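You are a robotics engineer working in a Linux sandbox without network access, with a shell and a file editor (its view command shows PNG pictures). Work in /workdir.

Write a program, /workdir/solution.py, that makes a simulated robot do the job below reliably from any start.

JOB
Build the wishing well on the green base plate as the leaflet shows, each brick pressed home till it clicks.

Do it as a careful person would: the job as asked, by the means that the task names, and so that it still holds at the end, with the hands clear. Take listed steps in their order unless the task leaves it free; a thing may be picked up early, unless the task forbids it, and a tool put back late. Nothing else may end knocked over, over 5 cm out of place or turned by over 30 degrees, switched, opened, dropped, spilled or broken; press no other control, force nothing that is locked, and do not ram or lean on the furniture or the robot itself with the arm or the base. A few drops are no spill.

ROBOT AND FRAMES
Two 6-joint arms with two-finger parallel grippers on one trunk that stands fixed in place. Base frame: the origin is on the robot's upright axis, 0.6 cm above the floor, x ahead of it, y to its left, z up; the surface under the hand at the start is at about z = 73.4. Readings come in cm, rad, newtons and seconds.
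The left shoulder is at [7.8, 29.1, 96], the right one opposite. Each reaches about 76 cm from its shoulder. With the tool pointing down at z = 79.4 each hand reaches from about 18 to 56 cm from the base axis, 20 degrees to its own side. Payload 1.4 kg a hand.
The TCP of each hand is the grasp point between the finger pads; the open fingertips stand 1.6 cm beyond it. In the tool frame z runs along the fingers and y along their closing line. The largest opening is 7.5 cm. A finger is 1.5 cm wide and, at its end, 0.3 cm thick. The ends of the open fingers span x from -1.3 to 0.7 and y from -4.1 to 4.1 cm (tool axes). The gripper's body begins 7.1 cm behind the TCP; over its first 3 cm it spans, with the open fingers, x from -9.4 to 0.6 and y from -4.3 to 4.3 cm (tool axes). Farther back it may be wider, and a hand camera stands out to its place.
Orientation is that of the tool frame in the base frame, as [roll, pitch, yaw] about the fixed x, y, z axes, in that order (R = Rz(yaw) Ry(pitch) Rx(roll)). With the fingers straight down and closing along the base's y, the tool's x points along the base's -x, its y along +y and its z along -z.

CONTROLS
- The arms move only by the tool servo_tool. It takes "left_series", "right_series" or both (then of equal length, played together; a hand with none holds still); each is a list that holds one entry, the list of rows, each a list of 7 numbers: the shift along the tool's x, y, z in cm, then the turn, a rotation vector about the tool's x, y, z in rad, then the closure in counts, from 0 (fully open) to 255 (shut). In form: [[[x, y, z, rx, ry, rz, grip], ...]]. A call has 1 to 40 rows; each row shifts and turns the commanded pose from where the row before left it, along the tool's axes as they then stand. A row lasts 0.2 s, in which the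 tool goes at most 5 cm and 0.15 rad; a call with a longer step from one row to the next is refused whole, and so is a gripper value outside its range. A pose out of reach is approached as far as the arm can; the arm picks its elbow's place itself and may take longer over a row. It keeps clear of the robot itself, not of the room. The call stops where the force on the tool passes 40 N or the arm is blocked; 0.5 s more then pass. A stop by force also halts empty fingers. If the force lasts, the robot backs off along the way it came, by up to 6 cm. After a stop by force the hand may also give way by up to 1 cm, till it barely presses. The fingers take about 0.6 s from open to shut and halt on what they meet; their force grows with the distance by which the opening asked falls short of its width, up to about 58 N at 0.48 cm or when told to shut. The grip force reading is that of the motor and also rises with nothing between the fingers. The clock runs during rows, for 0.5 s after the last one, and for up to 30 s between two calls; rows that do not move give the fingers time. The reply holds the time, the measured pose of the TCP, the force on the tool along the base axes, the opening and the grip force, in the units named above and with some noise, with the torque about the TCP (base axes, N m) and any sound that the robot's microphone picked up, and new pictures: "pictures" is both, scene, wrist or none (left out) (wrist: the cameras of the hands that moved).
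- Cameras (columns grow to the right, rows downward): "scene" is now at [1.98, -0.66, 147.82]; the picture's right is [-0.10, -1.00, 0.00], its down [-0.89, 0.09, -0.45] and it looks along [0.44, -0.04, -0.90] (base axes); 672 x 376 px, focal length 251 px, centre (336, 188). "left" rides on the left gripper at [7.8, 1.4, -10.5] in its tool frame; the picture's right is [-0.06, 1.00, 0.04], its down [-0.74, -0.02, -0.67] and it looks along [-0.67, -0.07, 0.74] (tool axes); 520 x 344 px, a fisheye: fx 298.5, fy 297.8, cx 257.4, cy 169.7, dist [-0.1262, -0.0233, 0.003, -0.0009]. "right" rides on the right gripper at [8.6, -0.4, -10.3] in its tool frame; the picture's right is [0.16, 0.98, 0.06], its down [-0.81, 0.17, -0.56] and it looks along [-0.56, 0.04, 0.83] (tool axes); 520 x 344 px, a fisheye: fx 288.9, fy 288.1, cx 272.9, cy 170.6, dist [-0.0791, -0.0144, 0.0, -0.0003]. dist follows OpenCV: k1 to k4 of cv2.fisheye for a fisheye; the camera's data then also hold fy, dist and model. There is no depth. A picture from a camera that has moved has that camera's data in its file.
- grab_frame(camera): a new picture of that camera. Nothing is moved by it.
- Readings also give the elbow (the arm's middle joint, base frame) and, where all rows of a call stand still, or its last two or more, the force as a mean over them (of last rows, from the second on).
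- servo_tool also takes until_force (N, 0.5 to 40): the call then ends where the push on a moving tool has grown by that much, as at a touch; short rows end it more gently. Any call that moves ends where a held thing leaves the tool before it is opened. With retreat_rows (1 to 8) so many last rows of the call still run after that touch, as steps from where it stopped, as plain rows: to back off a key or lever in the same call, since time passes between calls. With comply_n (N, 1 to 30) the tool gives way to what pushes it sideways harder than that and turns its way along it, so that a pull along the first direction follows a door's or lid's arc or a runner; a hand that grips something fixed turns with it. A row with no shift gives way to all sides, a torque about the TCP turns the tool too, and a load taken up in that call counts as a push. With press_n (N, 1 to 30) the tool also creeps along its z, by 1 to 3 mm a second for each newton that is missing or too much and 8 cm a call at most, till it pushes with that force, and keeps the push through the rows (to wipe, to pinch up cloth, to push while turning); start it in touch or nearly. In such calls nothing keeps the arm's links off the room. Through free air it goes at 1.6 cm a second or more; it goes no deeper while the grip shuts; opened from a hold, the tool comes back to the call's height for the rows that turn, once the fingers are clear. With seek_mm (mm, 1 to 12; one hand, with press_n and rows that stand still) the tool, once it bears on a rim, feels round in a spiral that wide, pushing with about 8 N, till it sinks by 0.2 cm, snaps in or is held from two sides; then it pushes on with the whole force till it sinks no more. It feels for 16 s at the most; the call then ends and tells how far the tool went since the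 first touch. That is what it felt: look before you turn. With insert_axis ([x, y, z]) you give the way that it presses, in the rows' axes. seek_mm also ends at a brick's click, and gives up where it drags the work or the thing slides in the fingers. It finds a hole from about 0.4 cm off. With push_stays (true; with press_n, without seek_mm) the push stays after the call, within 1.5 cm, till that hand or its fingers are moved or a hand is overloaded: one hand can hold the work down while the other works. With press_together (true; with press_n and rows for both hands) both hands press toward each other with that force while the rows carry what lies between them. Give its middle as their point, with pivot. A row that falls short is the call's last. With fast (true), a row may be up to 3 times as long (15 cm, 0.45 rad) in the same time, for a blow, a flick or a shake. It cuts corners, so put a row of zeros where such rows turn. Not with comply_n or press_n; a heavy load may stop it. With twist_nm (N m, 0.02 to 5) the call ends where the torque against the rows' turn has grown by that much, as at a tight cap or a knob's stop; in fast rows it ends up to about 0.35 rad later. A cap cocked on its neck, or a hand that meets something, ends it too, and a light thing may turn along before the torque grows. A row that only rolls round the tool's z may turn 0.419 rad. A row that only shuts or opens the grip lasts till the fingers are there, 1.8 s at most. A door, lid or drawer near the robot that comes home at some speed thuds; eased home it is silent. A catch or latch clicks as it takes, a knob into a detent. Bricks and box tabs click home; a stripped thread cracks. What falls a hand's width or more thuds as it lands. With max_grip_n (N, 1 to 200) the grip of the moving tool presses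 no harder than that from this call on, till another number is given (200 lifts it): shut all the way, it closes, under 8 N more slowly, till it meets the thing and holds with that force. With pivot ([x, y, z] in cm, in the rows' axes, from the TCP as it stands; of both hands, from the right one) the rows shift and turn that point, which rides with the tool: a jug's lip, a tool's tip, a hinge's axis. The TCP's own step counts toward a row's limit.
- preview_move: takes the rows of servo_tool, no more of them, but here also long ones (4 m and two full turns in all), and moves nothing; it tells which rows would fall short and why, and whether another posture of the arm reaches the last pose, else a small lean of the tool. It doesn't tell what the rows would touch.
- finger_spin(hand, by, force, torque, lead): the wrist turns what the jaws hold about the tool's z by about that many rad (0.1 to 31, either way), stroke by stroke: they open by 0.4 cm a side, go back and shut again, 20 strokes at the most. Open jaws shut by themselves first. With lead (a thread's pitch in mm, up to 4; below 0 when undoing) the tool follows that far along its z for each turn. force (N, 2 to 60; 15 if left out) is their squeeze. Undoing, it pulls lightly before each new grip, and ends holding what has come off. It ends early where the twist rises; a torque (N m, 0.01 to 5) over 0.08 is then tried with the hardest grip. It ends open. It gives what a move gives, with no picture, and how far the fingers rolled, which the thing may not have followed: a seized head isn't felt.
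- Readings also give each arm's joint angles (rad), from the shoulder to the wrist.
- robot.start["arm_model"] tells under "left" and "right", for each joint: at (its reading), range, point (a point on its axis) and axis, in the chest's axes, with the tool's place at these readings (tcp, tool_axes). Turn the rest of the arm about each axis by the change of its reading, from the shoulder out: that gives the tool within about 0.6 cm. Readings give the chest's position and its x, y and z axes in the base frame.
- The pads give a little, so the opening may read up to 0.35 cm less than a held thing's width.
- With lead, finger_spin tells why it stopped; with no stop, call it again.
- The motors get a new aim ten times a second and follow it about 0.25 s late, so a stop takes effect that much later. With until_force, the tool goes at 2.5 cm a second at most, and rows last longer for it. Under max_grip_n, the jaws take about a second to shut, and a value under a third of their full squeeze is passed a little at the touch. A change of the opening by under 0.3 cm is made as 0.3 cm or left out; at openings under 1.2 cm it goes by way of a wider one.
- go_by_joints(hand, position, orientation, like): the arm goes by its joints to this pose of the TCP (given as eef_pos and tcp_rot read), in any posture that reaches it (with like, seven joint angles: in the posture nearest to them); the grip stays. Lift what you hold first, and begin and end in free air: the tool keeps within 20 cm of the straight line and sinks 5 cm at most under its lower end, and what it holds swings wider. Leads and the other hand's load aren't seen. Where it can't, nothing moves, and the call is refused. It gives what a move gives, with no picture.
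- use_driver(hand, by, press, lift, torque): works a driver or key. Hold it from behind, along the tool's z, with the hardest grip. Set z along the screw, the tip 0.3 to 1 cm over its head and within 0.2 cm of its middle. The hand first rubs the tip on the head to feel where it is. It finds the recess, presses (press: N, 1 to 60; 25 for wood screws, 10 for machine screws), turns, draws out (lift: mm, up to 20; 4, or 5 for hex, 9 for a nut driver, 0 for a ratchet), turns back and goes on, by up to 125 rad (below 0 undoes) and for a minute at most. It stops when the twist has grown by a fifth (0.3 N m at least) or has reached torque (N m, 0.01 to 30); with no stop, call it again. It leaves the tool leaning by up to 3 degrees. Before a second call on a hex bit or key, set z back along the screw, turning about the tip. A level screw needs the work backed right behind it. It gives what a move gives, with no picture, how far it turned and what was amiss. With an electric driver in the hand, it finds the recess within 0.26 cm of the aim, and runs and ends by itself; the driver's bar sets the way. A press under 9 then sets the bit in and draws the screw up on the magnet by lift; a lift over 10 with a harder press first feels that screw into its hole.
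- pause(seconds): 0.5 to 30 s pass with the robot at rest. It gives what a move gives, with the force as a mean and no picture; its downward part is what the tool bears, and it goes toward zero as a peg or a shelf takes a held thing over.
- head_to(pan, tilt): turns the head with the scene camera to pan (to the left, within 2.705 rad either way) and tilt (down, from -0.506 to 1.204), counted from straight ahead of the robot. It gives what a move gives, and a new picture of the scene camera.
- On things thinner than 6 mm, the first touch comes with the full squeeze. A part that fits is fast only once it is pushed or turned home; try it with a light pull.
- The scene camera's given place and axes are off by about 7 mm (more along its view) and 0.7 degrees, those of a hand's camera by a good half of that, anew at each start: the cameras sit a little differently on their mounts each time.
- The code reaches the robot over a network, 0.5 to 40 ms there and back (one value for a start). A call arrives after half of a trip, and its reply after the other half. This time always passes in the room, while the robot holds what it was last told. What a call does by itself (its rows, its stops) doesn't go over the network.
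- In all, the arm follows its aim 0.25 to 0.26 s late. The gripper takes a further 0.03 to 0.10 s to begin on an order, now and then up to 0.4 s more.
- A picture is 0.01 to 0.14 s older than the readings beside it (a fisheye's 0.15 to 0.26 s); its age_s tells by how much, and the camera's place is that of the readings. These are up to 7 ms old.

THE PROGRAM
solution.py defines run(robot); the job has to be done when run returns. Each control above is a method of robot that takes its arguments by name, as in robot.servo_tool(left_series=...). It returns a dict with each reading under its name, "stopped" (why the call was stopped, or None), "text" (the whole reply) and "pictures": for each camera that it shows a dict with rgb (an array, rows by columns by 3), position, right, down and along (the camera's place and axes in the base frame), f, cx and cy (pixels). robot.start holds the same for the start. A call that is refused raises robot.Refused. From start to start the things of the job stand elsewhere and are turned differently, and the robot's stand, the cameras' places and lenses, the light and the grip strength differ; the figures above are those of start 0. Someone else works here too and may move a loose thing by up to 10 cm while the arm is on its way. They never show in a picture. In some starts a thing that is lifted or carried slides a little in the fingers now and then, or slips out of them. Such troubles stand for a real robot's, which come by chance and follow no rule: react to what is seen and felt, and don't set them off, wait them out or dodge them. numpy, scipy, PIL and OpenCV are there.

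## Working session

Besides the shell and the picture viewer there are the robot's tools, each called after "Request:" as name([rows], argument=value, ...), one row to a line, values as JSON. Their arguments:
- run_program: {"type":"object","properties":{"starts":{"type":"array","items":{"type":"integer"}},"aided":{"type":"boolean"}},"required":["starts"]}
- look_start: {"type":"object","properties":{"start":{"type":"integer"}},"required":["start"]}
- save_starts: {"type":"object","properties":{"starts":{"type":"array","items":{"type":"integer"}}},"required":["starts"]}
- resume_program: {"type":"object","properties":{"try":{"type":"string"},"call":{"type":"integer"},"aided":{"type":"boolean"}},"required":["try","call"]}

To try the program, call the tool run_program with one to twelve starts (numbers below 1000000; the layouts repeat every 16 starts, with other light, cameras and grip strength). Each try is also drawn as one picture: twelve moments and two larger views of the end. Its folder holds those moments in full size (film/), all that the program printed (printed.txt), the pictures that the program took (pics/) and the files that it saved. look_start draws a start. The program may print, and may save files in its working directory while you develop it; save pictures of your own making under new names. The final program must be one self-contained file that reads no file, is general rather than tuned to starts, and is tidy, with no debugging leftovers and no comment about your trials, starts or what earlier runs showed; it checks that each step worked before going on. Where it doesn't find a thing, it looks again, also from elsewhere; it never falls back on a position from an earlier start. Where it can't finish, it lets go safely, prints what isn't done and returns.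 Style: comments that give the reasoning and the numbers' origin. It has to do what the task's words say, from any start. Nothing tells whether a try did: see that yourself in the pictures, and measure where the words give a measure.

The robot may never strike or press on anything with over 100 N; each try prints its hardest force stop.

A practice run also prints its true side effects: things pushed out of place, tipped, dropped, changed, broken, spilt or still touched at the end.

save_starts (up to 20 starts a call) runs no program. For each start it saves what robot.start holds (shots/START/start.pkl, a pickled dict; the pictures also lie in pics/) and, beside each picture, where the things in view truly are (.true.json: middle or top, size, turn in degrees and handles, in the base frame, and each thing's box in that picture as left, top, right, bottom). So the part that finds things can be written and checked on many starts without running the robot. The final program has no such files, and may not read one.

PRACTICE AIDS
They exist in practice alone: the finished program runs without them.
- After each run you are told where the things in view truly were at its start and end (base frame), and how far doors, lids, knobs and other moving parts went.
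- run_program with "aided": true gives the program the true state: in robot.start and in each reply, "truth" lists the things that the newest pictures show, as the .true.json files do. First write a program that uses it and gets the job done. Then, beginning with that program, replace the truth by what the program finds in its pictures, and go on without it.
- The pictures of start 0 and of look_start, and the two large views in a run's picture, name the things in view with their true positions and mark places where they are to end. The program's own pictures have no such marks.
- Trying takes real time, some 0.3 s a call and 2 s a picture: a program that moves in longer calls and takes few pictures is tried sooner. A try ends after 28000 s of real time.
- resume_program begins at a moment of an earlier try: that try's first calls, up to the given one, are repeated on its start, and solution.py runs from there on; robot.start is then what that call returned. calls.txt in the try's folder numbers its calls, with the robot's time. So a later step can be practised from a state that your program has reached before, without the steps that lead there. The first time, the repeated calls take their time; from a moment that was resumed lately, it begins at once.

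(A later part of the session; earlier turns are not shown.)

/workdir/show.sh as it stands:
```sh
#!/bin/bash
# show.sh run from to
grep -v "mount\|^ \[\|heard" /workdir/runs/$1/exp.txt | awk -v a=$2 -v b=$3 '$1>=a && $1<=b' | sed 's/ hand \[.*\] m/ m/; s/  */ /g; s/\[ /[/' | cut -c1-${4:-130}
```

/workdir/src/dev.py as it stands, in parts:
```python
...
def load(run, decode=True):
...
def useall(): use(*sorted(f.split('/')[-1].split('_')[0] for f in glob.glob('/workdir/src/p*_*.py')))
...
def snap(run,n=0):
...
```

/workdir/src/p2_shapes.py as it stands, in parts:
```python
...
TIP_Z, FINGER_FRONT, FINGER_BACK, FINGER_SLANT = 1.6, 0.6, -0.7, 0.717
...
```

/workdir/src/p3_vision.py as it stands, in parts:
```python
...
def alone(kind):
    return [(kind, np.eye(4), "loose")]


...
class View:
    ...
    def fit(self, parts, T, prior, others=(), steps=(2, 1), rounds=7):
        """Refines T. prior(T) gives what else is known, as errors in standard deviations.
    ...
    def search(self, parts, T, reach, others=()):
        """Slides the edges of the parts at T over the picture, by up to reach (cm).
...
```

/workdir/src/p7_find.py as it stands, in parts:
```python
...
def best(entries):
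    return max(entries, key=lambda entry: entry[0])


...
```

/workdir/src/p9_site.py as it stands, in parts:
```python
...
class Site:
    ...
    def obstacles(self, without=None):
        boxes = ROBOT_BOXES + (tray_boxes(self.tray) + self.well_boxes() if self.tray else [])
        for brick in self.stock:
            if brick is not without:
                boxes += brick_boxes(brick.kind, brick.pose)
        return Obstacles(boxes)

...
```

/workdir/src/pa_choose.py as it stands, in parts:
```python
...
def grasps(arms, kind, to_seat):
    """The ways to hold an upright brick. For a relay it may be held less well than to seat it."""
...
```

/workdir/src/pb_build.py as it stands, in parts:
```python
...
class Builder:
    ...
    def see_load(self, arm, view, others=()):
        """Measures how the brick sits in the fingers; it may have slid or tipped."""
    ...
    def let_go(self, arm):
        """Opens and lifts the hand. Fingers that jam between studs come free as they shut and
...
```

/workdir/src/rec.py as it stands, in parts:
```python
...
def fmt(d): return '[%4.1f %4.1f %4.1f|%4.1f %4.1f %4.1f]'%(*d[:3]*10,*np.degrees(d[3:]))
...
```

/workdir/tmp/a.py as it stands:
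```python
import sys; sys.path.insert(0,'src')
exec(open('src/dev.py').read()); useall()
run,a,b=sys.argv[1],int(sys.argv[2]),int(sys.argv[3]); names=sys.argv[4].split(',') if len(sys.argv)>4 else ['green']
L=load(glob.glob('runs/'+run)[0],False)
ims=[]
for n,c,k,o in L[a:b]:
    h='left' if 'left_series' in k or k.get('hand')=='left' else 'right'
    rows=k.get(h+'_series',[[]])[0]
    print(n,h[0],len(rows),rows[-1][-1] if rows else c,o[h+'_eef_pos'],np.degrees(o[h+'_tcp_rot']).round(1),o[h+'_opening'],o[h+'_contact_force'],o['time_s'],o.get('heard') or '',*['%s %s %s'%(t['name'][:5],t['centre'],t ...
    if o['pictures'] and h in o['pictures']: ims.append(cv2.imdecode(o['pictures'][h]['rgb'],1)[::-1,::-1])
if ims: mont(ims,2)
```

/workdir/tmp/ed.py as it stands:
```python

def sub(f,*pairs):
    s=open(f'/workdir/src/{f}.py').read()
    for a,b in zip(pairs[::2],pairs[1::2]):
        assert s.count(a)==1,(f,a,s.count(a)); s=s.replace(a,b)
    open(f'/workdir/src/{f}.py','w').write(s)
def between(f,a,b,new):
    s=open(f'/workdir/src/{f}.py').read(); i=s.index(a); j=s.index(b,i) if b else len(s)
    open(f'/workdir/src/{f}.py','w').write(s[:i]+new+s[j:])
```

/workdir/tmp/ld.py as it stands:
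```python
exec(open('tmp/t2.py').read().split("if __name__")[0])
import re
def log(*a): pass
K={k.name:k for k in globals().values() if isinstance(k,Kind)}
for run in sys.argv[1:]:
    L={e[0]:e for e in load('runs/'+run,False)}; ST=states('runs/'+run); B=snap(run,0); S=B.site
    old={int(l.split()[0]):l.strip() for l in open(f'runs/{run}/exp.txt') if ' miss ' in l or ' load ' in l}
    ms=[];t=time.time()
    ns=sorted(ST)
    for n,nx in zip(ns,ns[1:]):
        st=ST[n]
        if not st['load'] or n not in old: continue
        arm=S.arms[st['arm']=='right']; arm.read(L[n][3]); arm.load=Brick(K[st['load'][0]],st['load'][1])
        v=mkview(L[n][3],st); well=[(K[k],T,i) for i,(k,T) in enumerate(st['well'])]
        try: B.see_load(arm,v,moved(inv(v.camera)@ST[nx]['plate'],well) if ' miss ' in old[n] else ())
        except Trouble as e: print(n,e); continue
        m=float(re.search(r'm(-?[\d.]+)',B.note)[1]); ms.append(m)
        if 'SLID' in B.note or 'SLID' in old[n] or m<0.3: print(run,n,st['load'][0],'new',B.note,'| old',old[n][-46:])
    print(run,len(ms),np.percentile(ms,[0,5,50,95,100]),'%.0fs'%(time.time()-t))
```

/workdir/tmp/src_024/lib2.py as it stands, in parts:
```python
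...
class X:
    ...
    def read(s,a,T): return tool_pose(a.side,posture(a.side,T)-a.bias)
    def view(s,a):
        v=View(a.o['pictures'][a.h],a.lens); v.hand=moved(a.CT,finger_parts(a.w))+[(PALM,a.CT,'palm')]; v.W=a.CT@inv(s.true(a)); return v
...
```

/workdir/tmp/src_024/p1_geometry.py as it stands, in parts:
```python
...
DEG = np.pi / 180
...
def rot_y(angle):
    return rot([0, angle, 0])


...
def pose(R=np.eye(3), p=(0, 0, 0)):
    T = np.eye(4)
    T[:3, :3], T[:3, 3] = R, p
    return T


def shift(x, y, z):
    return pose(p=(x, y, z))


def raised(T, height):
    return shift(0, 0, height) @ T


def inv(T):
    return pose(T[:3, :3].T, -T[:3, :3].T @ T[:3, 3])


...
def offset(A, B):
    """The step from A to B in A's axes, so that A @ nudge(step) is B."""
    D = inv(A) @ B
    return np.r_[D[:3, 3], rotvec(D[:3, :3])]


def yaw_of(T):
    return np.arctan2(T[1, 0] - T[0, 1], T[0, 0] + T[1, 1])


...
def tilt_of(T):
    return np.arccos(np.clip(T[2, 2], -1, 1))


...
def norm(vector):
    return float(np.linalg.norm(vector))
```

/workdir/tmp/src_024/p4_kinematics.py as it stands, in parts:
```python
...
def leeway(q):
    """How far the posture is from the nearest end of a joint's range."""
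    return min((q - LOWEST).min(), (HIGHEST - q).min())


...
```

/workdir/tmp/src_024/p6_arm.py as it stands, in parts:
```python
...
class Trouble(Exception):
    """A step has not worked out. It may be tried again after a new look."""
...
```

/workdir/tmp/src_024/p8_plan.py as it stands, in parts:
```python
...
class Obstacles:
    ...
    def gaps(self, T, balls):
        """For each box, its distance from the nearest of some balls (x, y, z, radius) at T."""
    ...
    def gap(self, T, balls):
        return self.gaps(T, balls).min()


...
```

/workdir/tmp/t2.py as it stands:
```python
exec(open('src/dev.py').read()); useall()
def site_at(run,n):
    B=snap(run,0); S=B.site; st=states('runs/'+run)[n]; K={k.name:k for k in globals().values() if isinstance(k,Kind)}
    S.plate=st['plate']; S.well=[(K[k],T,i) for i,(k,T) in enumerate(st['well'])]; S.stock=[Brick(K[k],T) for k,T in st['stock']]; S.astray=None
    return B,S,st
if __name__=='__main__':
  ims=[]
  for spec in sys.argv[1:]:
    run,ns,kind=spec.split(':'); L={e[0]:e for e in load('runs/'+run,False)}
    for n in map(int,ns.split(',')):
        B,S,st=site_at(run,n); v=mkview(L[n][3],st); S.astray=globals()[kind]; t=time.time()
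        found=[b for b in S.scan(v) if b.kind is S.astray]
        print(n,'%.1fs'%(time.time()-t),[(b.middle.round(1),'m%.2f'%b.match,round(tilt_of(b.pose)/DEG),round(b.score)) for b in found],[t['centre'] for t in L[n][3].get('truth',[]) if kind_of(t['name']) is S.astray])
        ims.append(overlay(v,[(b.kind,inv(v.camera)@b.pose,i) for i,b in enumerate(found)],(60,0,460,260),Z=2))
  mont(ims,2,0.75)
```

```bash
cd /workdir && export OMP_NUM_THREADS=1 OPENBLAS_NUM_THREADS=1 && python - <<'E'
exec(open('tmp/ed.py').read())
between('pb_build','    def see_load(','    def let_go(','''    def see_load(self, arm, view, others=()):
        """Measures how the brick sits in the fingers; it may have slid or tipped."""
        kind, before = arm.load.kind, arm.load.pose
        if arm.opening < 2.7:
            raise Trouble(f"the {kind.name} has slipped from the fingers")
        pads, to_camera = shift(0, 0, TIP_Z - 0.5), inv(arm.mount)

        def fitted(T, spread):
            T, gain = view.fit(alone(kind), T,
                               lambda T: offset(pads, arm.mount @ T @ inv(before) @ pads) / spread,
                               view.hand + list(others))
            return gain * view.search(alone(kind), T, 0, view.hand)[0], T

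        tries = []
        for angle in np.array([0, -7, 7, -15, 15, -25, 25]) * DEG:
            tipped = pads @ pose(rot_y(angle)) @ inv(pads) @ before
            match, T = view.search(alone(kind), to_camera @ tipped, 0.9, view.hand)
            tries.append((match - 0.3 * abs(angle), T))
        score, T = fitted(to_camera @ before, [0.3, 0.1, 0.12, 0.02, 0.015, 0.05])
        choices = [(1.15 * score, T)]  # another pose has to be clearly better than the old one
        for _, T in sorted(tries, key=lambda entry: -entry[0])[:2]:
            if norm(offset(choices[0][1], best(tries)[1])) > 0.15:
                choices.append(fitted(T, [0.3, 0.1, 0.4, 0.02, 0.15, 0.05]))
        arm.load.pose = arm.mount @ best(choices)[1]
        self.note = "%s m%.2f%s" % (fmt(offset(pads, arm.load.pose @ inv(before) @ pads)), view.search(alone(kind), best(choices)[1], 0, view.hand)[0], " SLID" * (best(choices) is not choices[0]))
        self.dbg = [(round(s / score, 2), fmt(offset(pads, arm.mount @ T @ inv(before) @ pads))) for s, T in choices]
        if not others: log("  load", self.note)

''')
E
sed -i "s/if 'SLID' in B.note or 'SLID' in old\[n\] or m<0.3: print(run,n,st\['load'\]\[0\],'new',B.note,'| old',old\[n\]\[-46:\])/if 'SLID' in B.note or 'SLID' in old[n] or any(s>1.03 for s,_ in B.dbg[1:]): print(run[4:],n,st['load'][0][:8],B.note[-10:],*[x for d in B.dbg for x in d])/; s/print(run,len(ms),/print(run,len(ms),cnt,/; s/ms=\[\];t=/ms=[];cnt=0;t=/; s/ms.append(m)/ms.append(m); cnt+=len(B.dbg)>1/" tmp/ld.py; grep -n "def best" -A3 src/p1_geometry.py
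(timeout 560 python tmp/ld.py 024_start2 024_start3 024_start4 024_start7 > tmp/o1 2>&1 &  timeout 560 python tmp/ld.py 024_start9 024_start10 024_start13 024_start15 > tmp/o2 2>&1; wait); cat tmp/o1 tmp/o2
```

```text
start2 183 grey 2x6 0.2] m0.50 1.15 [-1.7 -0.0 -1.6| 0.2 -0.2 -0.2]
start2 781 purple s 0.4] m0.40 1.15 [-2.9 -0.1 -1.7| 0.1 -0.1  0.4]
024_start2 78 9 [0.31 0.38 0.53 0.67 0.81] 10s
start3 413 white ro 0.5] m0.48 1.15 [-1.6 -0.1 -0.9| 0.5  1.0 -0.5]
start3 415 white ro 1.1] m0.30 1.15 [ 0.2  0.1 -0.1| 0.0 -0.1  1.1] 1.06 [ 0.2  0.1 -0.1| 0.1 -0.1  1.4] 1.04 [ 0.2  0.1 -0.1| 0.1 -0.2  1.4]
start3 459 pink rou 0.6] m0.41 1.15 [-0.2  0.0  0.5| 0.4  0.1 -0.6] 1.05 [-0.4 -0.0  0.6| 0.1  0.3 -1.0] 1.03 [-0.4  0.0  0.6| 0.3  0.1 -0.7]
024_start3 79 8 [0.3  0.34 0.51 0.71 0.77] 11s
start4 50 blue til 0.3] m0.77 1.15 [ 1.2  0.1  2.8| 1.2 -0.2  0.3] 0.98 [ 0.8  0.1  3.5| 1.0 -0.4  0.2] 1.02 [ 0.9  0.2  3.4| 1.0 -0.4  0.2]
start4 52 blue til m0.45 SLID 1.15 [-0.3 -0.3  1.3| 1.0  1.9  0.3] 1.44 [ 1.3 -0.4 -3.0| 0.2 -12.6  0.7] 1.04 [-0.4 -0.4  1.4| 1.1  2.3  0.3]
start4 63 blue til m0.48 SLID 1.15 [-0.1  0.1  0.1| 0.6  0.4 -0.9] 1.48 [-0.0 -0.2 -2.7| 1.3 -13.9  0.4] 0.99 [-0.2  0.0  0.2| 0.6  0.3 -0.7]
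start4 88 blue til 0.2] m0.70 1.15 [ 4.6 -0.1 -1.7|-1.0 -2.8 -0.2] 0.82 [ 4.7 -0.1  0.7|-0.2  8.8 -0.0] 0.81 [ 4.8 -0.1  0.8|-0.3  9.2  0.0]
start4 102 blue til 0.3] m0.74 1.15 [-0.4  0.1  0.7| 0.1 -0.5  0.3] 0.99 [-0.9  0.1  1.6|-0.2 -0.8  0.3] 0.99 [-0.9  0.1  1.4|-0.0 -0.8  0.3]
start4 115 blue til m0.57 SLID 1.15 [-0.9 -0.5  0.6| 0.0  1.4  1.2] 1.01 [-0.8 -0.5  0.6| 0.1  1.8  1.1] 1.86 [-0.5 -0.3 -3.6|-0.7 -12.5  0.7]
start4 126 blue til 0.2] m0.69 1.15 [ 1.3  0.1  0.5|-1.7 -0.6 -0.2]
start4 266 grey 2x6 0.7] m0.59 1.15 [-0.6  0.0 -1.6| 0.4  0.0  0.7] 1.0 [-0.6  0.0 -1.6| 0.4  0.0  0.7] 1.01 [-0.6 -0.0 -1.6| 0.5  0.0  0.7]
024_start4 41 11 [0.33 0.37 0.59 0.7  0.77] 6s
start7 62 blue til 0.0] m0.52 1.15 [-0.0 -0.0 -0.0|-0.3 -0.0 -0.0] 1.14 [ 0.2 -0.0 -0.3|-0.2  0.0  0.0] 0.46 [-3.0  0.3  0.2|-0.4  9.8 -0.4]
start7 472 pink rou 0.3] m0.27 1.15 [ 0.0 -0.0 -0.1|-0.0  0.2 -0.3] 1.04 [ 0.0 -0.1 -0.1|-0.4  0.4 -0.7] 1.02 [ 0.0 -0.0 -0.1|-0.2  0.3 -0.4]
start7 514 pink rou 0.6] m0.51 1.15 [-1.0 -0.4 -1.5|-0.2  0.4  0.6]
start7 764 purple s 0.3] m0.59 1.15 [ 1.2  0.0  1.1|-0.2  0.3  0.3]
start7 814 purple s 0.3] m0.46 1.15 [-1.4  0.2 -1.0| 0.1  1.3 -0.3]
024_start7 81 13 [0.27 0.34 0.48 0.63 0.78] 11s
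024_start9 4 2 [0.74 0.74 0.77 0.82 0.83] 1s
start10 553 pink rou 0.1] m0.26 1.15 [-0.8 -0.6  0.8| 0.3 -0.1 -0.1] 1.06 [ 1.6 -0.9 -4.6| 0.1 -5.2 -1.0] 1.02 [ 1.1 -1.3 -5.8| 0.8 -10.2 -0.9]
024_start10 55 3 [0.26 0.35 0.54 0.69 0.78] 7s
start13 443 pink rou 0.2] m0.36 1.15 [ 0.4 -0.1 -0.4|-0.2  0.0 -0.2] 1.06 [ 0.4 -0.1 -0.5|-0.2  0.2 -0.1] 1.05 [ 0.4 -0.1 -0.5|-0.2  0.1 -0.1]
024_start13 79 8 [0.19 0.32 0.5  0.68 0.78] 11s
start15 378 white ro 0.4] m0.43 1.15 [-0.6 -0.2  0.8| 0.3 -0.2  0.4] 1.02 [-0.8 -0.1  1.0| 0.4  0.0  0.8] 1.06 [-0.6 -0.2  1.0| 0.4 -0.9 -0.5]
024_start15 48 7 [0.3  0.34 0.54 0.71 0.86] 7s
```

```bash
cd /workdir && cat src/pa_choose.py src/p8_plan.py
```

```text
# --------------------------------------------------------------------------------------
# Which hand takes a brick, how, and by which way it gets to its seat
# --------------------------------------------------------------------------------------

# How high the fingertips hold a brick over its underside: the grey ones so that the fingers
# clear the tile, the flat ones as high as still gives a hold.
HOLD = {TILE: 0.3, BEAM: 0.15, SLOPE: 0.35, LONG: 0.95, GREY: 0.95}
USUAL_HOLD = 0.7
RELAY_HOLD = {TILE: 0.12, BEAM: 0.15, SLOPE: 0.15}  # a slope may be taken by its low edge
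STEEPEST = 38  # degrees of tilt; beyond it the gripper's body or the camera meets the table
LOOSE = 4.2  # the opening that lets go of a brick: half a centimetre a side
RELAY_COST = 4.0  # of setting a brick down on the way, against the costs of awkward poses

# T is the tool's pose in the brick's frame. With a skew, the fingers come that much askew and
# turn the brick as they close, which gains reach.
Grasp = namedtuple("Grasp", "arm T tilt skew")
# The grasp, and either the seat on the base plate or a pose in the tray to set the brick down at.
Move = namedtuple("Move", "cost brick grasp seat spot")
NO_MOVE = Move(np.inf, None, None, None, None)


def cheapest(entries):
    return min(entries, key=lambda entry: entry[0])


def tip_corners(T):
    return apply(T, [[FINGER_FRONT, 0, TIP_Z], [FINGER_BACK, 0, TIP_Z]])


def grasp_pose(kind, yaw, tilt, hold):
    """The pads' middle comes over the brick's middle (a slope's lies toward its high end)."""
    middle = -0.4 * np.cos(yaw) ** 2 * (kind is SLOPE), 0, 0
    T = pose(rot_z(yaw) @ rot_y(-tilt * DEG) @ DOWN, middle) @ shift(0.2, 0, 0.5 - TIP_Z)
    return raised(T, hold - tip_corners(T)[:, 2].min())


@cache
def grasps(arms, kind, to_seat):
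    """The ways to hold an upright brick. For a relay it may be held less well than to seat it."""
    count = 16 if kind.form == "round" else 2 if kind.period > 2 else 4
    tilts, skews, hold = range(-10, 30, 5), [0], HOLD.get(kind, USUAL_HOLD)
    if not to_seat:
        tilts, hold = (-25, -10, 0, 10, 20, 25, 30), RELAY_HOLD.get(kind, USUAL_HOLD)
        skews = [0] if kind.form == "round" else [0, -12, 12, -24, 24]
        count = 4 if kind is SLOPE else count
    return [Grasp(arm, grasp_pose(kind, turn * 2 * np.pi / count, tilt, hold), tilt, skew)
            for arm, turn, tilt, skew in product(arms, range(count), tilts, skews)]


def righting_grasps(arms, brick):
    """The ways to hold a toppled brick, so that tilting the hand turns it toward upright."""
    kind = brick.kind
    count = 16 if kind.form == "round" else 2 if kind.half[0] > 2 else 4
    for turn, tilt in product(range(count), range(-175, 180, 5)):
        R = rot_z(turn * 2 * np.pi / count) @ rot_y(-tilt * DEG) @ DOWN
        T = brick.pose @ pose(R, 0.4 * kind.height * UP) @ shift(0.2, 0, 0.5 - TIP_Z)
        if T[2, 2] < -0.7 and abs(T[2, 1]) < 0.5:
            T = raised(T, max(brick.bottom + 0.15 - tip_corners(T)[:, 2].min(), 0))
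            yield from (Grasp(arm, inv(brick.pose) @ T, tilt, 0) for arm in arms)


def leaning(kind, grasp):
    """How a brick leans as it is set down with this grasp; it falls the rest of the way."""
    excess = grasp.tilt - np.clip(grasp.tilt, -STEEPEST, STEEPEST)
    return resting(kind, rot(grasp.T[:3, 1] * excess * DEG), np.zeros(3), 0)


def approach(brick, grasp):
    """The tool's pose for taking the brick."""
    return brick.pose @ pose(rot_z(grasp.skew * DEG)) @ grasp.T


class Planner:
    """Rates poses of the hands; a cost of 1 is a slight awkwardness."""

    def __init__(self, site):
        self.site = site
        self.balls = {arm: hand_balls(arm, LOOSE) for arm in site.arms}
        self.failures = []  # the tool's poses at which something went wrong

    def cost(self, arm, T, obstacles, bound=np.inf, strain=1):
        leeway = min(arm.leeway(T), arm.leeway(raised(T, 4)))
        if leeway < 0:
            return np.inf
        *_, lean, roll = arm.angles(T)
        cost = strain * (max(0.4 - leeway, 0) / 0.22) ** 2 + lean ** 2 + 0.15 * roll ** 2
        cost += sum(3 for other in self.failures if np.abs(other - T).max(0) @ [2, 2, 2, 0.2] < 2)
        if cost >= bound:
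            return np.inf
        balls = self.balls[arm]
        lowest = (apply(T, balls[:, :3])[:, 2] - balls[:, 3])[balls[:, 3] > 0].min()
        gap = min(obstacles.gap(T, balls), lowest - self.site.plate[2, 3])
        return np.inf if gap < -0.15 else cost + (max(0.7 - gap, 0) / 0.35) ** 2

    def pick_cost(self, brick, grasp, obstacles, bound=np.inf):
        T = approach(brick, grasp)
        ideal = 10 if brick.kind.height > 1 else 0  # at 10 degrees a push puts no load on the wrist
        cost = ((grasp.tilt - ideal) / 16) ** 2 + (grasp.skew / 10) ** 2 + (T[2, 1] / 0.15) ** 2
        return np.inf if cost >= bound else cost + self.cost(grasp.arm, T, obstacles, bound - cost)

    def endings(self, kind, seats):
        """(cost, grasp, seat) for each grasp with which a seat can be filled, the best first."""
        obstacles, found = self.site.obstacles(), []
        seats = [seat @ pose(rot_z(turn)) for seat in seats for turn in np.arange(0, 6.2, kind.period)]
        for grasp in grasps(self.site.arms, kind, True):
            # An arm near the end of its range presses askew and drags the base plate.
            costs = [self.cost(grasp.arm, self.site.plate @ seat @ grasp.T, obstacles, strain=2)
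                     for seat in seats]
            if min(costs) < np.inf:
                found.append((min(costs), grasp, seats[np.argmin(costs)]))
        return sorted(found, key=lambda entry: entry[0])

    def direct(self, brick, endings, obstacles, bound=np.inf):
        """The best way straight to a seat, if it costs less than the bound."""
        move = NO_MOVE
        for cost, grasp, seat in endings:
            if cost < bound:
                cost += self.pick_cost(brick, grasp, obstacles, bound - cost)
            if cost < bound:
                move, bound = Move(cost, brick, grasp, seat, None), cost
        return move

    def set_downs(self, kind, arm, T, obstacles):
        """(cost, the brick's pose) for free places to set down a brick, held with the tool at T."""
        tray, balls = self.site.tray, brick_balls(kind)
        hx, hy = tray.half
        for x, y in product(np.arange(3.5 - hx - tray.strip, hx - 3, 2), np.arange(4 - hy, hy - 3, 3)):
            spot = apply(tray.frame, [x, y, 0])
            spot[2] = tray.ground(spot)
            if norm(spot - arm_base(arm.side)) > 65 or obstacles.gap(pose(p=spot), np.zeros((1, 4))) < 3:
                continue
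            for roll in np.linspace(-1.6, 1.6, 9):
                B = pose(rot_z(bearing(arm, spot) + roll - yaw_of(T[:3, :3] @ DOWN)), spot)
                cost = self.cost(arm, B @ T, obstacles)
                if cost < np.inf:
                    room = min(obstacles.gap(B, balls), tray.from_edge(apply(B, kind.hull)) - 0.5)
                    if room > 1:
                        yield cost + 3 * max(2.2 - room, 0) ** 2, B

    def picks(self, arms, brick, obstacles, bound=np.inf):
        """(cost, grasp) for the ways to take a brick up at all, the best first."""
        toppled = tilt_of(brick.pose) > 20 * DEG
        ways = righting_grasps(arms, brick) if toppled else grasps(arms, brick.kind, False)
        found = [(self.pick_cost(brick, grasp, obstacles, bound), grasp) for grasp in ways]
        return sorted((entry for entry in found if entry[0] < bound), key=lambda entry: entry[0])

    def relay(self, arms, brick, endings, bound):
        """The best way by a free spot, from which a hand can take the brick to its seat."""
        move, obstacles = NO_MOVE, self.site.obstacles(brick)
        for first, grasp in self.picks(arms, brick, obstacles, bound - RELAY_COST)[:2]:
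            lean = leaning(brick.kind, grasp)
            spots = self.set_downs(brick.kind, grasp.arm, lean @ grasp.T, obstacles)
            ways = [(RELAY_COST + first + second + norm(B[:3, 3] - brick.middle) / 40, B)
                    for second, B in spots]
            for cost, B in sorted(ways, key=lambda entry: entry[0]):
                onward = self.direct(Brick(brick.kind, B), endings, obstacles, bound - cost).cost
                # If no spot leads straight on, the brick goes to where both hands get at it.
                cost += min(onward, 30 + abs(B[1, 3]) / 5)
                if cost < bound:
                    move, bound = Move(cost, brick, grasp, None, B @ lean), cost
        return move

    def choose(self, bricks, seats, arm=None):
        """The best next move for any of these bricks of one kind (and for this arm)."""
        endings = self.endings(bricks[0].kind, seats)
        if not endings:
            raise Trouble("no hand gets at the seat")
        arms = (arm,) if arm else self.site.arms
        own = [ending for ending in endings if ending[1].arm in arms]
        move = cheapest(self.direct(brick, own, self.site.obstacles(brick)) for brick in bricks)
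        for brick in bricks:
            if move.cost > RELAY_COST + endings[0][0] + 1:
                move = cheapest([move, self.relay(arms, brick, endings, move.cost)])
        return move

    def rake(self, brick):
        """For a brick too far off or too hemmed in to be grasped: the arm, the tool's pose with
        the fingertips on top of it, and the way to draw it. Turned sideways and reaching out,
        the hand gets about 8 cm farther than in a grasp."""
        obstacles, balls = self.site.obstacles(brick), brick_balls(brick.kind, brick.pose)
        top = np.r_[brick.middle[:2], balls[:, 2].max()]
        touches = [(np.inf, None, None)]
        for arm, roll, pitch in product(self.site.arms, (0, -1, 1, -1.6, 1.6), range(0, 55, 5)):
            R = rot_z(bearing(arm, top)) @ rot_y(-pitch * DEG) @ rot_z(roll) @ DOWN
            T = pose(R, top) @ shift(0, 0, -TIP_Z)
            touches.append((self.cost(arm, T, obstacles) + (pitch / 25) ** 2, arm, T))
        ways = [(np.inf, None)]
        cost, arm, T = cheapest(touches)
        for heading in np.arange(12) * 30 * DEG if arm else ():
            for length in range(2, 13, 2):
                way = rot_z(heading) @ [length, 0, 0]
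                crowd = max(0.8 - obstacles.gap(shift(*way), balls), 0)
                if crowd > 1 or self.site.tray.inset(top + way) < min(self.site.tray.inset(top), -5):
                    break
                picks = self.picks((arm,), Brick(brick.kind, shift(*way) @ brick.pose), obstacles, 8)
                onward = picks[0][0] if picks else norm(top + way - arm_base(arm.side)) / 2
                ways.append((onward + length / 4 + 2 * crowd, way))
        way = cheapest(ways)[1]
        if way is None:
            raise Trouble(f"no hand gets at the {brick.kind.name}")
        return arm, T, way

    def face_plate(self):
        """The bare plate has no front. This chooses the one that suits the arms better."""
        site, totals = self.site, []
        plates = [site.plate, site.plate @ pose(rot_z(np.pi / 2))]
        for site.plate in plates:
            totals.append(0)
            for _, kind, seat in LEAFLET:
                if kind in (LONG, GREY, BEAM, SLOPE):
                    endings = self.endings(kind, [seat])
                    costs = [min((cost + ((grasp.tilt - 10) / 16) ** 2 for cost, grasp, _ in endings
                                  if grasp.arm is arm), default=100) for arm in site.arms]
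                    totals[-1] += min(costs) + min(max(costs), min(costs) + RELAY_COST)
                site.well.append((kind, seat, len(site.well)))
            del site.well[1:]
        site.plate = plates[np.argmin(totals)]
        log("facing", np.round(totals))


# --------------------------------------------------------------------------------------
# Room for the hand, and the choice of a grasp
# --------------------------------------------------------------------------------------

class Obstacles:
    """Boxes (pose of the middle, half sizes, whether it is a cylinder) to keep clear of."""

    def __init__(self, boxes):
        self.inverse = np.array([inv(T)[:3] for T, _, _ in boxes])
        self.half = np.array([half for _, half, _ in boxes], float)[:, :, None]
        self.round = np.array([is_round for _, _, is_round in boxes])

    def gaps(self, T, balls):
        """For each box, its distance from the nearest of some balls (x, y, z, radius) at T."""
        local = self.inverse[:, :, :3] @ apply(T, balls[:, :3]).T + self.inverse[:, :, 3:]
        local[self.round, 0] = np.hypot(local[self.round, 0], local[self.round, 1])
        local[self.round, 1] = 0
        beyond = np.abs(local) - self.half
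        distance = np.linalg.norm(beyond.clip(0), axis=1) + beyond.max(1).clip(max=0)
        return (distance - balls[:, 3]).min(1)

    def gap(self, T, balls):
        return self.gaps(T, balls).min()


def brick_boxes(kind, T):
    """A brick's body and the block of its studs."""
    is_round, (hx, hy), inset = kind.form == "round", kind.half, PITCH / 2 - STUD_R
    return [(T @ shift(0, 0, kind.height / 2), (hx, hy, kind.height / 2), is_round),
            (T @ shift(0, 0, kind.top / 2), (hx - inset, hy - inset, kind.top / 2), is_round)]


def brick_balls(kind, T=np.eye(4)):
    """Points all round a brick."""
    (hx, hy), count = kind.half, 7 if kind.half[0] > 2 else 3
    points = list(product(np.linspace(-hx, hx, count), (-hy, 0, hy), (0, kind.height)))
    return np.c_[apply(T, points), np.zeros(len(points))]


# The robot's own cross beam, which carries the shoulders, and its wider lower part.
ROBOT_BOXES = [(shift(0, 0, 69), (14.7, 41, 20), False), (shift(0, 0, 63), (18.5, 41, 20), False)]


def tray_boxes(tray):
    """The tray's rim, and the leaflet, whose foot is 3 cm behind it and which leans back."""
    hx, hy = tray.half
    leaflet = tray.frame @ shift(hx + 3, 0, -TRAY_FLOOR) @ pose(rot_y(30 * DEG))
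    return ([(tray.frame @ shift(way * hx, 0, 0), (0.35, hy, TRAY_RIM), False) for way in (-1, 1)]
            + [(tray.frame @ shift(0, way * hy, 0), (hx, 0.35, TRAY_RIM), False) for way in (-1, 1)]
            + [(leaflet @ shift(10, 0, 15), (10, hy, 15), False)])


def hand_balls(arm, opening, load=None):
    """The hand as points on the fingers' outer faces and on its load, and as balls (with a
    margin) for the gripper's body and the camera."""
    balls = [(x, y, -7.6, 1.95) for x in (-8.2, -5.6, -3, -0.4) for y in (-4.5, -1.5, 1.5, 4.5)]
    balls += [(*arm.mount[:3, 3], 3.2), (-4.4, 0, -12, 4.5)]
    for up in (0, 0.45, 0.9, 1.4, 2, 3, 4.2, 5.5):
        out = opening / 2 + max(thickness + growth * up for thickness, growth in FINGER_TAPERS)
        across = np.linspace(FINGER_BACK - FINGER_SLANT * up, FINGER_FRONT, 3)
        balls += [(x, way * out, TIP_Z - up, 0) for x in across for way in (-1, 1)]
    return np.concatenate([balls, brick_balls(load.kind, load.pose)]) if load else np.array(balls)
```

```bash
cd /workdir && grep -h TROUBLE runs/026_*/exp.txt | cut -c5- | sed 's/^ *//' | sort | uniq -c | sort -rn; sh show.sh 026_start36 1030 1090 200 | tail -32; sh show.sh 026_start31 735 830 150 | head -40
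```

```text
     23 TROUBLE the base plate is not where it was
     22 TROUBLE the blue tile does not come to rest over its seat
     15 TROUBLE the blue tile does not find its studs
     11 TROUBLE something lies where a brick was to be set down
      7 TROUBLE the blue tile is not on its seat
      6 TROUBLE the fingers did not get hold of the blue tile
      5 TROUBLE the grey 2x2 brick does not find its studs
      5 TROUBLE no hand gets at the seat
      5 TROUBLE no hand gets at the pink round brick
      5 TROUBLE no hand gets at the blue tile
      3 TROUBLE the white round brick does not come to rest over its seat
      2 TROUBLE the pink round brick does not click
      2 TROUBLE the grey 2x2 brick is not where it was
      2 TROUBLE the brown 2x6 plate does not find its studs
      1 TROUBLE the white round brick does not find its studs
      1 TROUBLE the right arm stopped (stopped in row 9 (right hand): the force on the tool passed its limit at 49 N (the readings are from after the stop); the commanded pose is now the measured one)
      1 TROUBLE the right arm stopped (stopped in row 2 (right hand): the held thing left the tool; the commanded pose is now the measured one)
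      1 TROUBLE the pink round brick needs another plan
      1 TROUBLE the pink round brick is not where it was
      1 TROUBLE the pink round brick does not come to rest over its seat
      1 TROUBLE the grey 2x2 brick needs another plan
      1 TROUBLE the grey 2x2 brick does not come to rest over its seat
      1 TROUBLE the fingers came down on something
      1 TROUBLE the blue tile has slipped from the fingers
1031 sweep [42. -36. 74.] 8 [(array([ 57., -30., 75.]), 0.78, 0), (array([57., -4., 77.]), 0.52, 151), (array([ 54., -31., 77.]), 0.44, 81)]
1031 STEP 8 purple slope t=1683 cost 0.6 [46.25 6.99 74.89]
1033 hover [('purple slope', 0.78, 1, array([-0.3, -0. , 0.4])), ('yellow round brick', 0.67, 1, array([-8.1, 5.1, -0.1]))]
1033 grasp right 20 0 cost 0.6 seat
1035 refine [0.4 -0.9 -0.5| 0.0 -0.4 -0.2] 0.78
1039 down 0.22 F 2.8 False
1040 refine [0.1 0.2 1.4|-0.2 0.2 0.1] 0.72
1044 shut [1.2 0.0 2.5|-0.0 0.2 -0.0] 3.06
1046 load [1.0 -0.1 -0.8|-0.2 -0.3 0.1] m0.61
1048 miss [2.0 -2.1 37.5|-0.0 -0.8 0.3] m0.65
1050 miss [0.7 1.1 29.7|-0.1 -0.0 0.2] m0.63
1057 miss [0.5 1.7 4.0| 0.1 -0.4 -0.4] m0.57
1057 rests [0.8 1.7 4.2]
1061 slide 0 1.7 [-1.1 -5.1 -0.6]
1063 miss [0.2 -0.1 2.8|-0.6 -0.3 0.0] m0.57
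1063 rests [0.1 -0.1 2.7]
1066 press 23 [] [-2.8 -2.4 -7.7]
1072 check [-0.0 0.2 0.0| 0.6 0.4 -0.3] rawz 0.2 m0.66 []
1079 press 13 ['click'] [-1. 0.1 -3.3]
1083 check [0.8 0.1 0.0| 0.2 -2.7 0.1] rawz -0.8 m0.69 ['click']
1083 TROUBLE no hand gets at the seat
1084 TROUBLE no hand gets at the seat
1085 TROUBLE no hand gets at the seat
1085 TROUBLE no hand gets at the seat
1085 TROUBLE no hand gets at the seat
1086 END sim 1776 s cpu 405 s real 3138 s
738 check [0.1 -0.2 0.3| 0.2 -0.4 0.0] rawz 0.1 m0.57 ['click']
738 STEP 6 pink round brick t=1163 cost 2.6 [34.85 15.84 74.49]
740 hover [('pink round brick', 0.63, 1, array([-2.4, 3.8, 0. ]))]
740 TROUBLE the pink round brick is not where it was
741 STEP 6 pink round brick t=1168 cost 0.0 [46.43 23.46 74.28]
743 hover [('pink round brick', 0.62, 0, array([0.2, -0.5, 0.1]))]
743 grasp left 10 0 cost 0.0 seat
745 refine [-2.4 -1.2 0.4| 0.1 0.2 -1.0] 0.54
749 down 0.76 F 0.6 False
750 refine [-0.2 0.6 0.5| 0.3 0.0 0.5] 0.55
752 shut [2.4 -0.0 -0.6| 0.0 0.2 0.0] 3.1
754 load [-0.1 -0.1 0.1| 0.1 0.0 -0.0] m0.66
756 miss [1.7 1.1 22.4| 0.4 -0.3 0.4] m0.55
758 miss [0.1 0.6 9.0| 0.1 -0.4 -0.2] m0.56
763 miss [-0.6 -0.5 2.9|-0.3 -0.0 -0.5] m0.51
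763 rests [-0.6 -0.4 3. ]
765 slide 0 0.8 [1.5 1.6 -0. ]
767 miss [-0.5 -0.4 2.9|-0.5 0.0 -0.5] m0.51
767 rests [-0.6 -0.3 3. ]
770 press 23 [] [-1.7 -0.7 -4.1]
776 check [-0.3 -0.2 1.5|-3.0 -10.3 8.1] rawz 1.8 m0.42 []
785 press 36 [] [-4.9 2. -11.4]
789 check [-0.4 -0.1 1.2|-3.8 -9.3 8.4] rawz 1.7 m0.45 []
796 press 36 [] [-5.2 2.1 -11.8]
800 check [-0.3 0.1 1.2|-3.3 -9.6 8.4] rawz 2.0 m0.49 []
807 press 36 [] [-5.3 0.7 -11.9]
811 check [-0.3 -0.2 0.9|-3.2 -9.0 8.1] rawz 1.3 m0.48 []
818 press 36 [] [-5.1 1.7 -11.6]
822 check [-0.4 -0.2 0.9|-3.3 -8.7 7.2] rawz 1.2 m0.50 []
822 TROUBLE the pink round brick does not click
825 check [-0.1 0.0 1.2|-3.5 -9.8 8.3] rawz 1.7 m0.46 []
```

```bash
cd /workdir && export OMP_NUM_THREADS=1 OPENBLAS_NUM_THREADS=1 && cat > tmp/e1.py <<'E'
exec(open('src/dev.py').read()); useall()
B=snap('026_start36',1083); S=B.site
print(S.plate[:3,3],yaw_of(S.plate)/DEG,tilt_of(S.plate)/DEG)
for b in S.stock: print(b.kind.name,b.middle,round(b.match,2),round(tilt_of(b.pose)/DEG))
step,kind,seat=B.to_do[0]; ob=S.obstacles()
print((S.plate@seat)[:3,3])
for g in grasps(S.arms,kind,True):
    T=S.plate@seat@g.T; lw=min(g.arm.leeway(T),g.arm.leeway(raised(T,4)))
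    if lw>-0.3: print(g.arm.name,g.tilt,round(lw,2),round(ob.gap(T,B.planner.balls[g.arm]),2),ob.gaps(T,B.planner.balls[g.arm]).argmin(),len(ob.half))
E
python tmp/e1.py; python tmp/a.py 026_start31 760 792 pink | cut -c1-250 | tail -22; sh show.sh 026_start31 822 925 150 | tail -22
```

```text
[ 51.12 -13.82  74.17] 2.6569899548882407 0.21243129449376244
purple slope [59.95  0.11 75.01] 0.78 0
purple slope [ 55.03 -10.63  82.32] 0.42 137
purple slope [ 53.55 -14.38  84.45] 0.45 129
purple slope [ 56.59 -29.94  74.83] 0.78 0
purple slope [57.19 -4.33 77.26] 0.52 151
purple slope [ 53.87 -30.8   76.8 ] 0.44 81
yellow round brick [38.15 12.05 74.82] 0.67 1
[ 54.32 -13.69  81.21]
left -10 -0.25 -0.92 36 47
left -5 -0.25 -0.88 36 47
left 0 -0.25 -0.85 36 47
left 5 -0.25 -0.95 35 47
left 10 -0.25 -0.84 35 47
left 15 -0.25 -0.85 35 47
left 20 -0.25 -0.92 35 47
left 25 -0.25 -0.88 35 47
left -10 -0.25 -0.8 35 47
left -5 -0.25 -0.89 35 47
left 0 -0.26 -0.94 35 47
left 5 -0.28 -0.92 35 47
right -10 -0.24 -0.92 36 47
right -5 -0.24 -0.88 36 47
right 0 -0.24 -0.85 36 47
right 5 -0.24 -0.95 35 47
right 10 0.11 -0.84 35 47
right 15 0.42 -0.85 35 47
right 20 0.64 -0.92 35 47
right 25 0.81 -0.88 35 47
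770 l 4 255 [42.66, 9.58, 80.74] [-179.9   13.5  151. ] 3.1 [-1.7, -1.1, 21.1] 1203.5  pink  [33.4, 18.8, 75.0] 52.0 pink  [43.0, 10.2, 79.8] -163.0
771 l 2 255 [42.74, 9.54, 81.04] [-179.9   13.8  151.1] 3.1 [-2.0, 1.4, 7.8] 1204.5  pink  [33.4, 18.8, 75.0] 52.0 pink  [43.0, 10.2, 79.8] -163.0
772 l 2 255 [42.75, 9.46, 81.21] [-180.    14.   150.9] 3.1 [-1.8, 1.1, -0.6] 1205.4  pink  [33.4, 18.8, 75.0] 52.0 pink  [43.0, 10.2, 79.8] -163.0
773 l 2 255 [42.74, 9.47, 81.22] [-179.9   14.   151. ] 3.1 [-0.1, 0.8, -0.1] 1206.3  pink  [33.4, 18.8, 75.0] 52.0 pink  [43.0, 10.2, 79.9] -163.0
774 l 1 112 [42.71, 9.47, 81.28] [-179.9   14.3  151. ] 4.19 [0.8, -0.2, 0.4] 1207.3  pink  [33.4, 18.8, 75.0] 52.0 pink  [42.8, 10.2, 79.7] -154.0
775 l 4 112 [42.53, 9.59, 85.57] [-179.9   14.3  151. ] 4.19 [-0.9, 0.0, -0.8] 1208.6  pink  [33.4, 18.8, 75.0] 52.0 pink  [42.8, 10.2, 79.7] -154.0
776 l 1 112 [42.53, 9.59, 85.56] [-179.9   14.2  151. ] 4.19 [-0.4, 0.5, -1.1] 1209.3  pink  [33.4, 18.8, 75.0] 52.0 pink  [42.8, 10.2, 79.7] -154.0
777 l 1 255 [42.62, 9.51, 85.98] [-179.9   14.4  150.9] 0.0 [1.4, 0.1, -1.3] 1210.7  pink  [33.4, 18.8, 75.0] 52.0 pink  [42.8, 10.2, 79.7] -154.0
778 l 2 255 [43.63, 8.98, 84.23] [-179.9   14.2  150.9] 0.0 [-3.8, 0.8, -0.1] 1211.6  pink  [33.4, 18.8, 75.0] 52.0 pink  [42.8, 10.2, 79.7] -154.0
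779 l 1 255 [43.85, 9.01, 83.65] [-179.9   14.7  151.1] 0.0 [2.4, -1.6, 1.5] 1212.3  pink  [33.4, 18.8, 75.0] 52.0 pink  [42.8, 10.2, 79.7] -154.0
780 l 1 255 [43.8, 8.97, 83.12] [-179.9   14.5  151. ] 0.0 [-0.2, -0.1, 0.9] 1213.1  pink  [33.4, 18.8, 75.0] 52.0 pink  [42.8, 10.2, 79.7] -154.0
781 l 1 255 [43.92, 9.01, 82.91] [-179.9   14.7  151.1] 0.0 [-3.1, 0.9, 1.8] 1213.8  pink  [33.4, 18.8, 75.0] 52.0 pink  [42.8, 10.2, 79.7] -154.0
782 l 1 255 [43.86, 8.96, 82.85] [-180.    14.7  151. ] 0.0 [-1.5, 1.1, 5.1] 1214.5  pink  [33.4, 18.8, 75.0] 52.0 pink  [42.8, 10.3, 79.7] -154.0
783 l 5 255 [43.82, 8.97, 82.69] [180.   14.5 151. ] 0.0 [-0.5, 0.2, 12.7] 1216.1  pink  [33.4, 18.8, 75.0] 52.0 pink  [42.8, 10.3, 79.7] -154.0
784 l 6 255 [43.68, 9.07, 82.37] [-179.9   14.1  151. ] 0.0 [-0.8, 0.0, 23.4] 1217.8  pink  [33.4, 18.8, 75.0] 52.0 pink  [42.8, 10.3, 79.7] -154.0
785 l 6 255 [43.39, 9.17, 81.67] [-179.8   13.   151. ] 0.0 [-0.3, -0.3, 32.9] 1219.5  pink  [33.4, 18.8, 75.0] 52.0 pink  [42.8, 10.3, 79.7] -154.0
786 l 3 255 [43.82, 9.04, 82.65] [-179.8   14.1  151.1] 0.0 [-3.1, 2.2, 10.9] 1220.7  pink  [33.4, 18.8, 75.0] 52.0 pink  [42.8, 10.3, 79.7] -154.0
787 l 3 255 [43.86, 9.05, 82.92] [-179.8   14.4  151.1] 0.0 [-1.9, 0.8, 2.6] 1221.8  pink  [33.4, 18.8, 75.0] 52.0 pink  [42.8, 10.3, 79.7] -154.0
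788 l 2 255 [43.84, 9.11, 85.18] [-179.8   14.   151.1] 0.0 [3.2, -1.5, -0.5] 1222.8  pink  [33.4, 18.8, 75.0] 52.0 pink  [42.8, 10.3, 79.7] -154.0
789 l 1 255 [43.83, 9.07, 85.22] [-179.9   14.   151. ] 0.0 [0.6, -0.3, -0.7] 1223.5  pink  [33.4, 18.8, 75.0] 52.0 pink  [42.8, 10.3, 79.7] -154.0
790 l 1 255 [43.99, 9.02, 84.46] [-179.9   14.4  151.1] 0.0 [-0.7, -0.2, -0.2] 1224.7  pink  [33.4, 18.8, 75.0] 52.0 pink  [42.8, 10.3, 79.7] -154.0
791 l 1 255 [43.84, 9.14, 83.63] [-179.9   14.3  151.1] 0.0 [1.9, -1.0, 0.5] 1225.5  pink  [33.4, 18.8, 75.0] 52.0 pink  [42.8, 10.3, 79.7] -154.0
843 press 36 [] [-4.3 3.2 -11.4]
847 check [-0.3 0.2 1.2|-3.2 -9.7 8.5] rawz 2.1 m0.45 []
854 press 36 [] [-5.6 -0.2 -11.8]
858 check [-0.2 0.2 0.9|-2.9 -9.5 8.2] rawz 2.1 m0.48 []
865 press 36 [] [-5.2 0.7 -11.6]
869 check [-0.4 -0.1 1.2|-3.9 -9.1 7.3] rawz 1.8 m0.44 []
869 TROUBLE the pink round brick does not click
872 check [-0.2 -0.2 1.2|-4.0 -9.6 7.0] rawz 1.7 m0.49 []
879 press 36 [] [-5.3 0.5 -11.7]
883 check [-0.2 0.1 1.2|-3.1 -9.8 7.6] rawz 1.9 m0.51 []
890 press 36 [] [-4.4 2.2 -11.4]
894 check [-0.3 0.0 0.9|-3.3 -8.6 7.0] rawz 1.5 m0.46 []
901 press 36 [] [-4.5 0.8 -11.7]
905 check [-0.1 0.1 0.9|-2.9 -9.2 6.9] rawz 1.9 m0.54 []
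912 press 36 [] [-3.3 1.9 -11.3]
916 check [-0.2 0.1 1.5|-2.7 -8.3 6.6] rawz 2.1 m0.52 []
916 STEP 6 pink round brick t=1366 cost 0.0 [32.49 19.6 74.52]
918 hover [('pink round brick', 0.6, 0, array([-0.1, 0. , 0.1]))]
918 grasp left 10 0 cost 0.0 seat
920 refine [0.3 -0.4 -1.2|-0.1 0.3 0.3] 0.55
924 down 0.65 F -0.3 False
925 refine [-1.3 0.1 0.6| 0.3 -0.1 -0.3] 0.58
```

```bash
cd /workdir && grep -B2 -A1 "plate is not where" runs/026_*/exp.txt | grep -v "^--" | cut -c10-130 | sed 's/exp.txt//' | grep -v TROUBLE | head -72
```

```text
start24/-232    miss [ 5.7 -1.6  1.8|-0.2  1.1 -1.0] hand [ 1.1 -1.0  3.6| 0.5  0.3  0.2] m0.38 SLID
start24/-235    well sure 0.52 jump 6.9
start24/-239    relocate 0.80 [ 0.4   0.14 -0.45]
start31/-275    miss [-6.7 -0.6 22.9|-0.8  1.9 -2.7] hand [ 0.1  0.3  0.3| 0.1 -0.6  0.3] m0.36
start31/-278    well sure 0.71 jump 0.9
start31/-282    relocate 1.02 [-0.96  1.17  0.03]
start31/-318       !  heard: pop
start31/-320    well sure 0.77 jump 0.9
start31/-324    relocate 0.97 [-0.1   0.49 -0.14]
start31/-357    miss [ 2.7  2.1 16.3| 2.4 22.5 -0.2] hand [-3.5 -2.0 -0.4|-0.6 12.1  0.0] m0.26 SLID
start31/-360    well sure 0.30 jump 0.4
start31/-364    relocate 0.97 [ 1.64  0.71 -1.36]
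start31/-454    miss [-0.5 -0.6 17.0| 3.2 24.8 -1.3] hand [ 2.3  0.0  1.5|-0.5 17.3  2.8] m0.48 SLID
start31/-457    well sure 0.50 jump 2.7
start31/-461    relocate 0.99 [-0.13  2.22  0.39]
start31/-488    miss [ 1.6 -3.5 25.4| 0.8 -1.2 -0.1] hand [ 0.6 -0.1  2.2|-0.2 -1.7  0.2] m0.47 SLID
start31/-495    well sure 0.30 jump 0.1
start31/-499    relocate 0.92 [-0.18  0.11 -0.02]
start31/-539    miss [ 3.5  1.0 35.5|-1.6  8.4  3.5] hand [ 1.0  0.8  0.8| 0.4 -0.8 -3.5] m0.35 SLID
start31/-548    well sure 0.36 jump 1.1
start31/-552    relocate 0.94 [0.01 0.16 0.22]
start31/-600     rests [ 4.4 -1.3  9. ]
start31/-602    well sure 0.36 jump 1.4
start31/-606    relocate 0.93 [-0.21 -0.22 -1.35]
start32/-518    miss [ 0.7  4.7  5.4|13.9 -0.1 -0.6] hand [ 5.3  0.4  2.3|-0.0 13.4  1.1] m0.31 SLID
start32/-521    well sure 0.68 jump 0.9
start32/-525    relocate 0.91 [-0.16 -0.38 -0.26]
start32/-1102       !  heard: pop
start32/-1104    well sure 0.67 jump 0.8
start32/-1108    relocate 1.08 [ 1.34  1.12 -1.25]
start33/-130    miss [ 1.4  2.8 -5.0|16.0 -2.4 -12.4] hand [-3.0 -0.8  0.6| 0.1  5.1  0.7] m-0.31 SLID
start33/-132    well sure 0.39 jump 1.5
start33/-136    relocate 0.38 [-3.97  5.79  0.54]
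start33/-244   load [-0.2 -0.1 -0.6| 0.2  0.3  0.1] m0.77
start33/-246    well sure 0.82 jump 16.6
start33/-250    relocate 0.47 [-2.59 15.65 -1.5 ]
start33/-315    miss [ 2.4  4.0  5.1|24.8  0.3  0.6] hand [ 5.8  0.3  3.6|-0.4 24.9 -0.3] m0.55 SLID
start33/-317    well sure 0.17 jump 0.8
start33/-321    relocate 0.93 [-0.03 -0.14 -0.07]
start33/-360    miss [ 0.0 15.4  8.2|17.2 -0.0 -0.9] hand [ 7.9  0.3  1.8|-0.5 19.0  1.0] m0.11 SLID
start33/-363    well sure 0.87 jump 1.2
start33/-367    relocate 0.34 [5.51 8.66 1.31]
start36/-555    miss [-1.3 13.5 23.3| 1.6 19.3  0.9] hand [-3.9  0.3 -1.9| 1.2 19.8 -0.9] m0.42 SLID
start36/-557    well sure 0.88 jump 1.4
start36/-561    relocate 1.05 [-1.96  1.02 -0.18]
start36/-611       !  heard: pop
start36/-613    well sure 0.69 jump 1.6
start36/-617    relocate 1.04 [-1.05  0.28 -1.17]
start38/-474    miss [-0.5 -1.3 24.8| 0.4 -4.1 -2.0] hand [ 1.1  0.1  1.4|-0.2 -4.4  0.5] m0.50 SLID
start38/-480    well sure 0.52 jump 1.0
start38/-484    relocate 0.97 [ 0.26 -0.12 -0.25]
start41/-386   load [-0.6  0.1 -0.4|-0.2 -0.4 -0.0] m0.62
start41/-388    well sure 0.08 jump 0.4
start41/-392    relocate 1.05 [ 8.01 18.73  0.01]
start41/-682    miss [ 1.5 -3.7 10.9| 0.1 11.7  1.8] hand [-1.1  0.0  2.4|-0.7  3.5 -1.0] m-0.05 SLID
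start41/-685    well sure 0.73 jump 1.0
start41/-689    relocate 1.10 [-6.2  -4.78 -0.97]
start41/-734    miss [-7.0 -1.3 12.5|-2.8  5.0  1.5] hand [ 2.8 -0.9  2.1| 0.3  4.3 -0.6] m0.12 SLID
start41/-737    well sure 0.36 jump 1.2
start41/-741    relocate 1.08 [ 0.16 -0.56 -0.43]
start41/-793     rests [-8.5  0.4 -6.3]
start41/-795    well sure 0.58 jump 1.1
start41/-799    relocate 1.09 [ 0.51 -0.07 -0.04]
start41/-842     rests [-2.2 -3.8  1.1]
start41/-844    well sure 0.54 jump 1.2
start41/-848    relocate 1.08 [ 0.41  0.51 -0.95]
start62/-853     rests [-16.7  -0.1  -1.3]
start62/-855    well sure 0.56 jump 2.6
start62/-857       !  heard: click, pop
```

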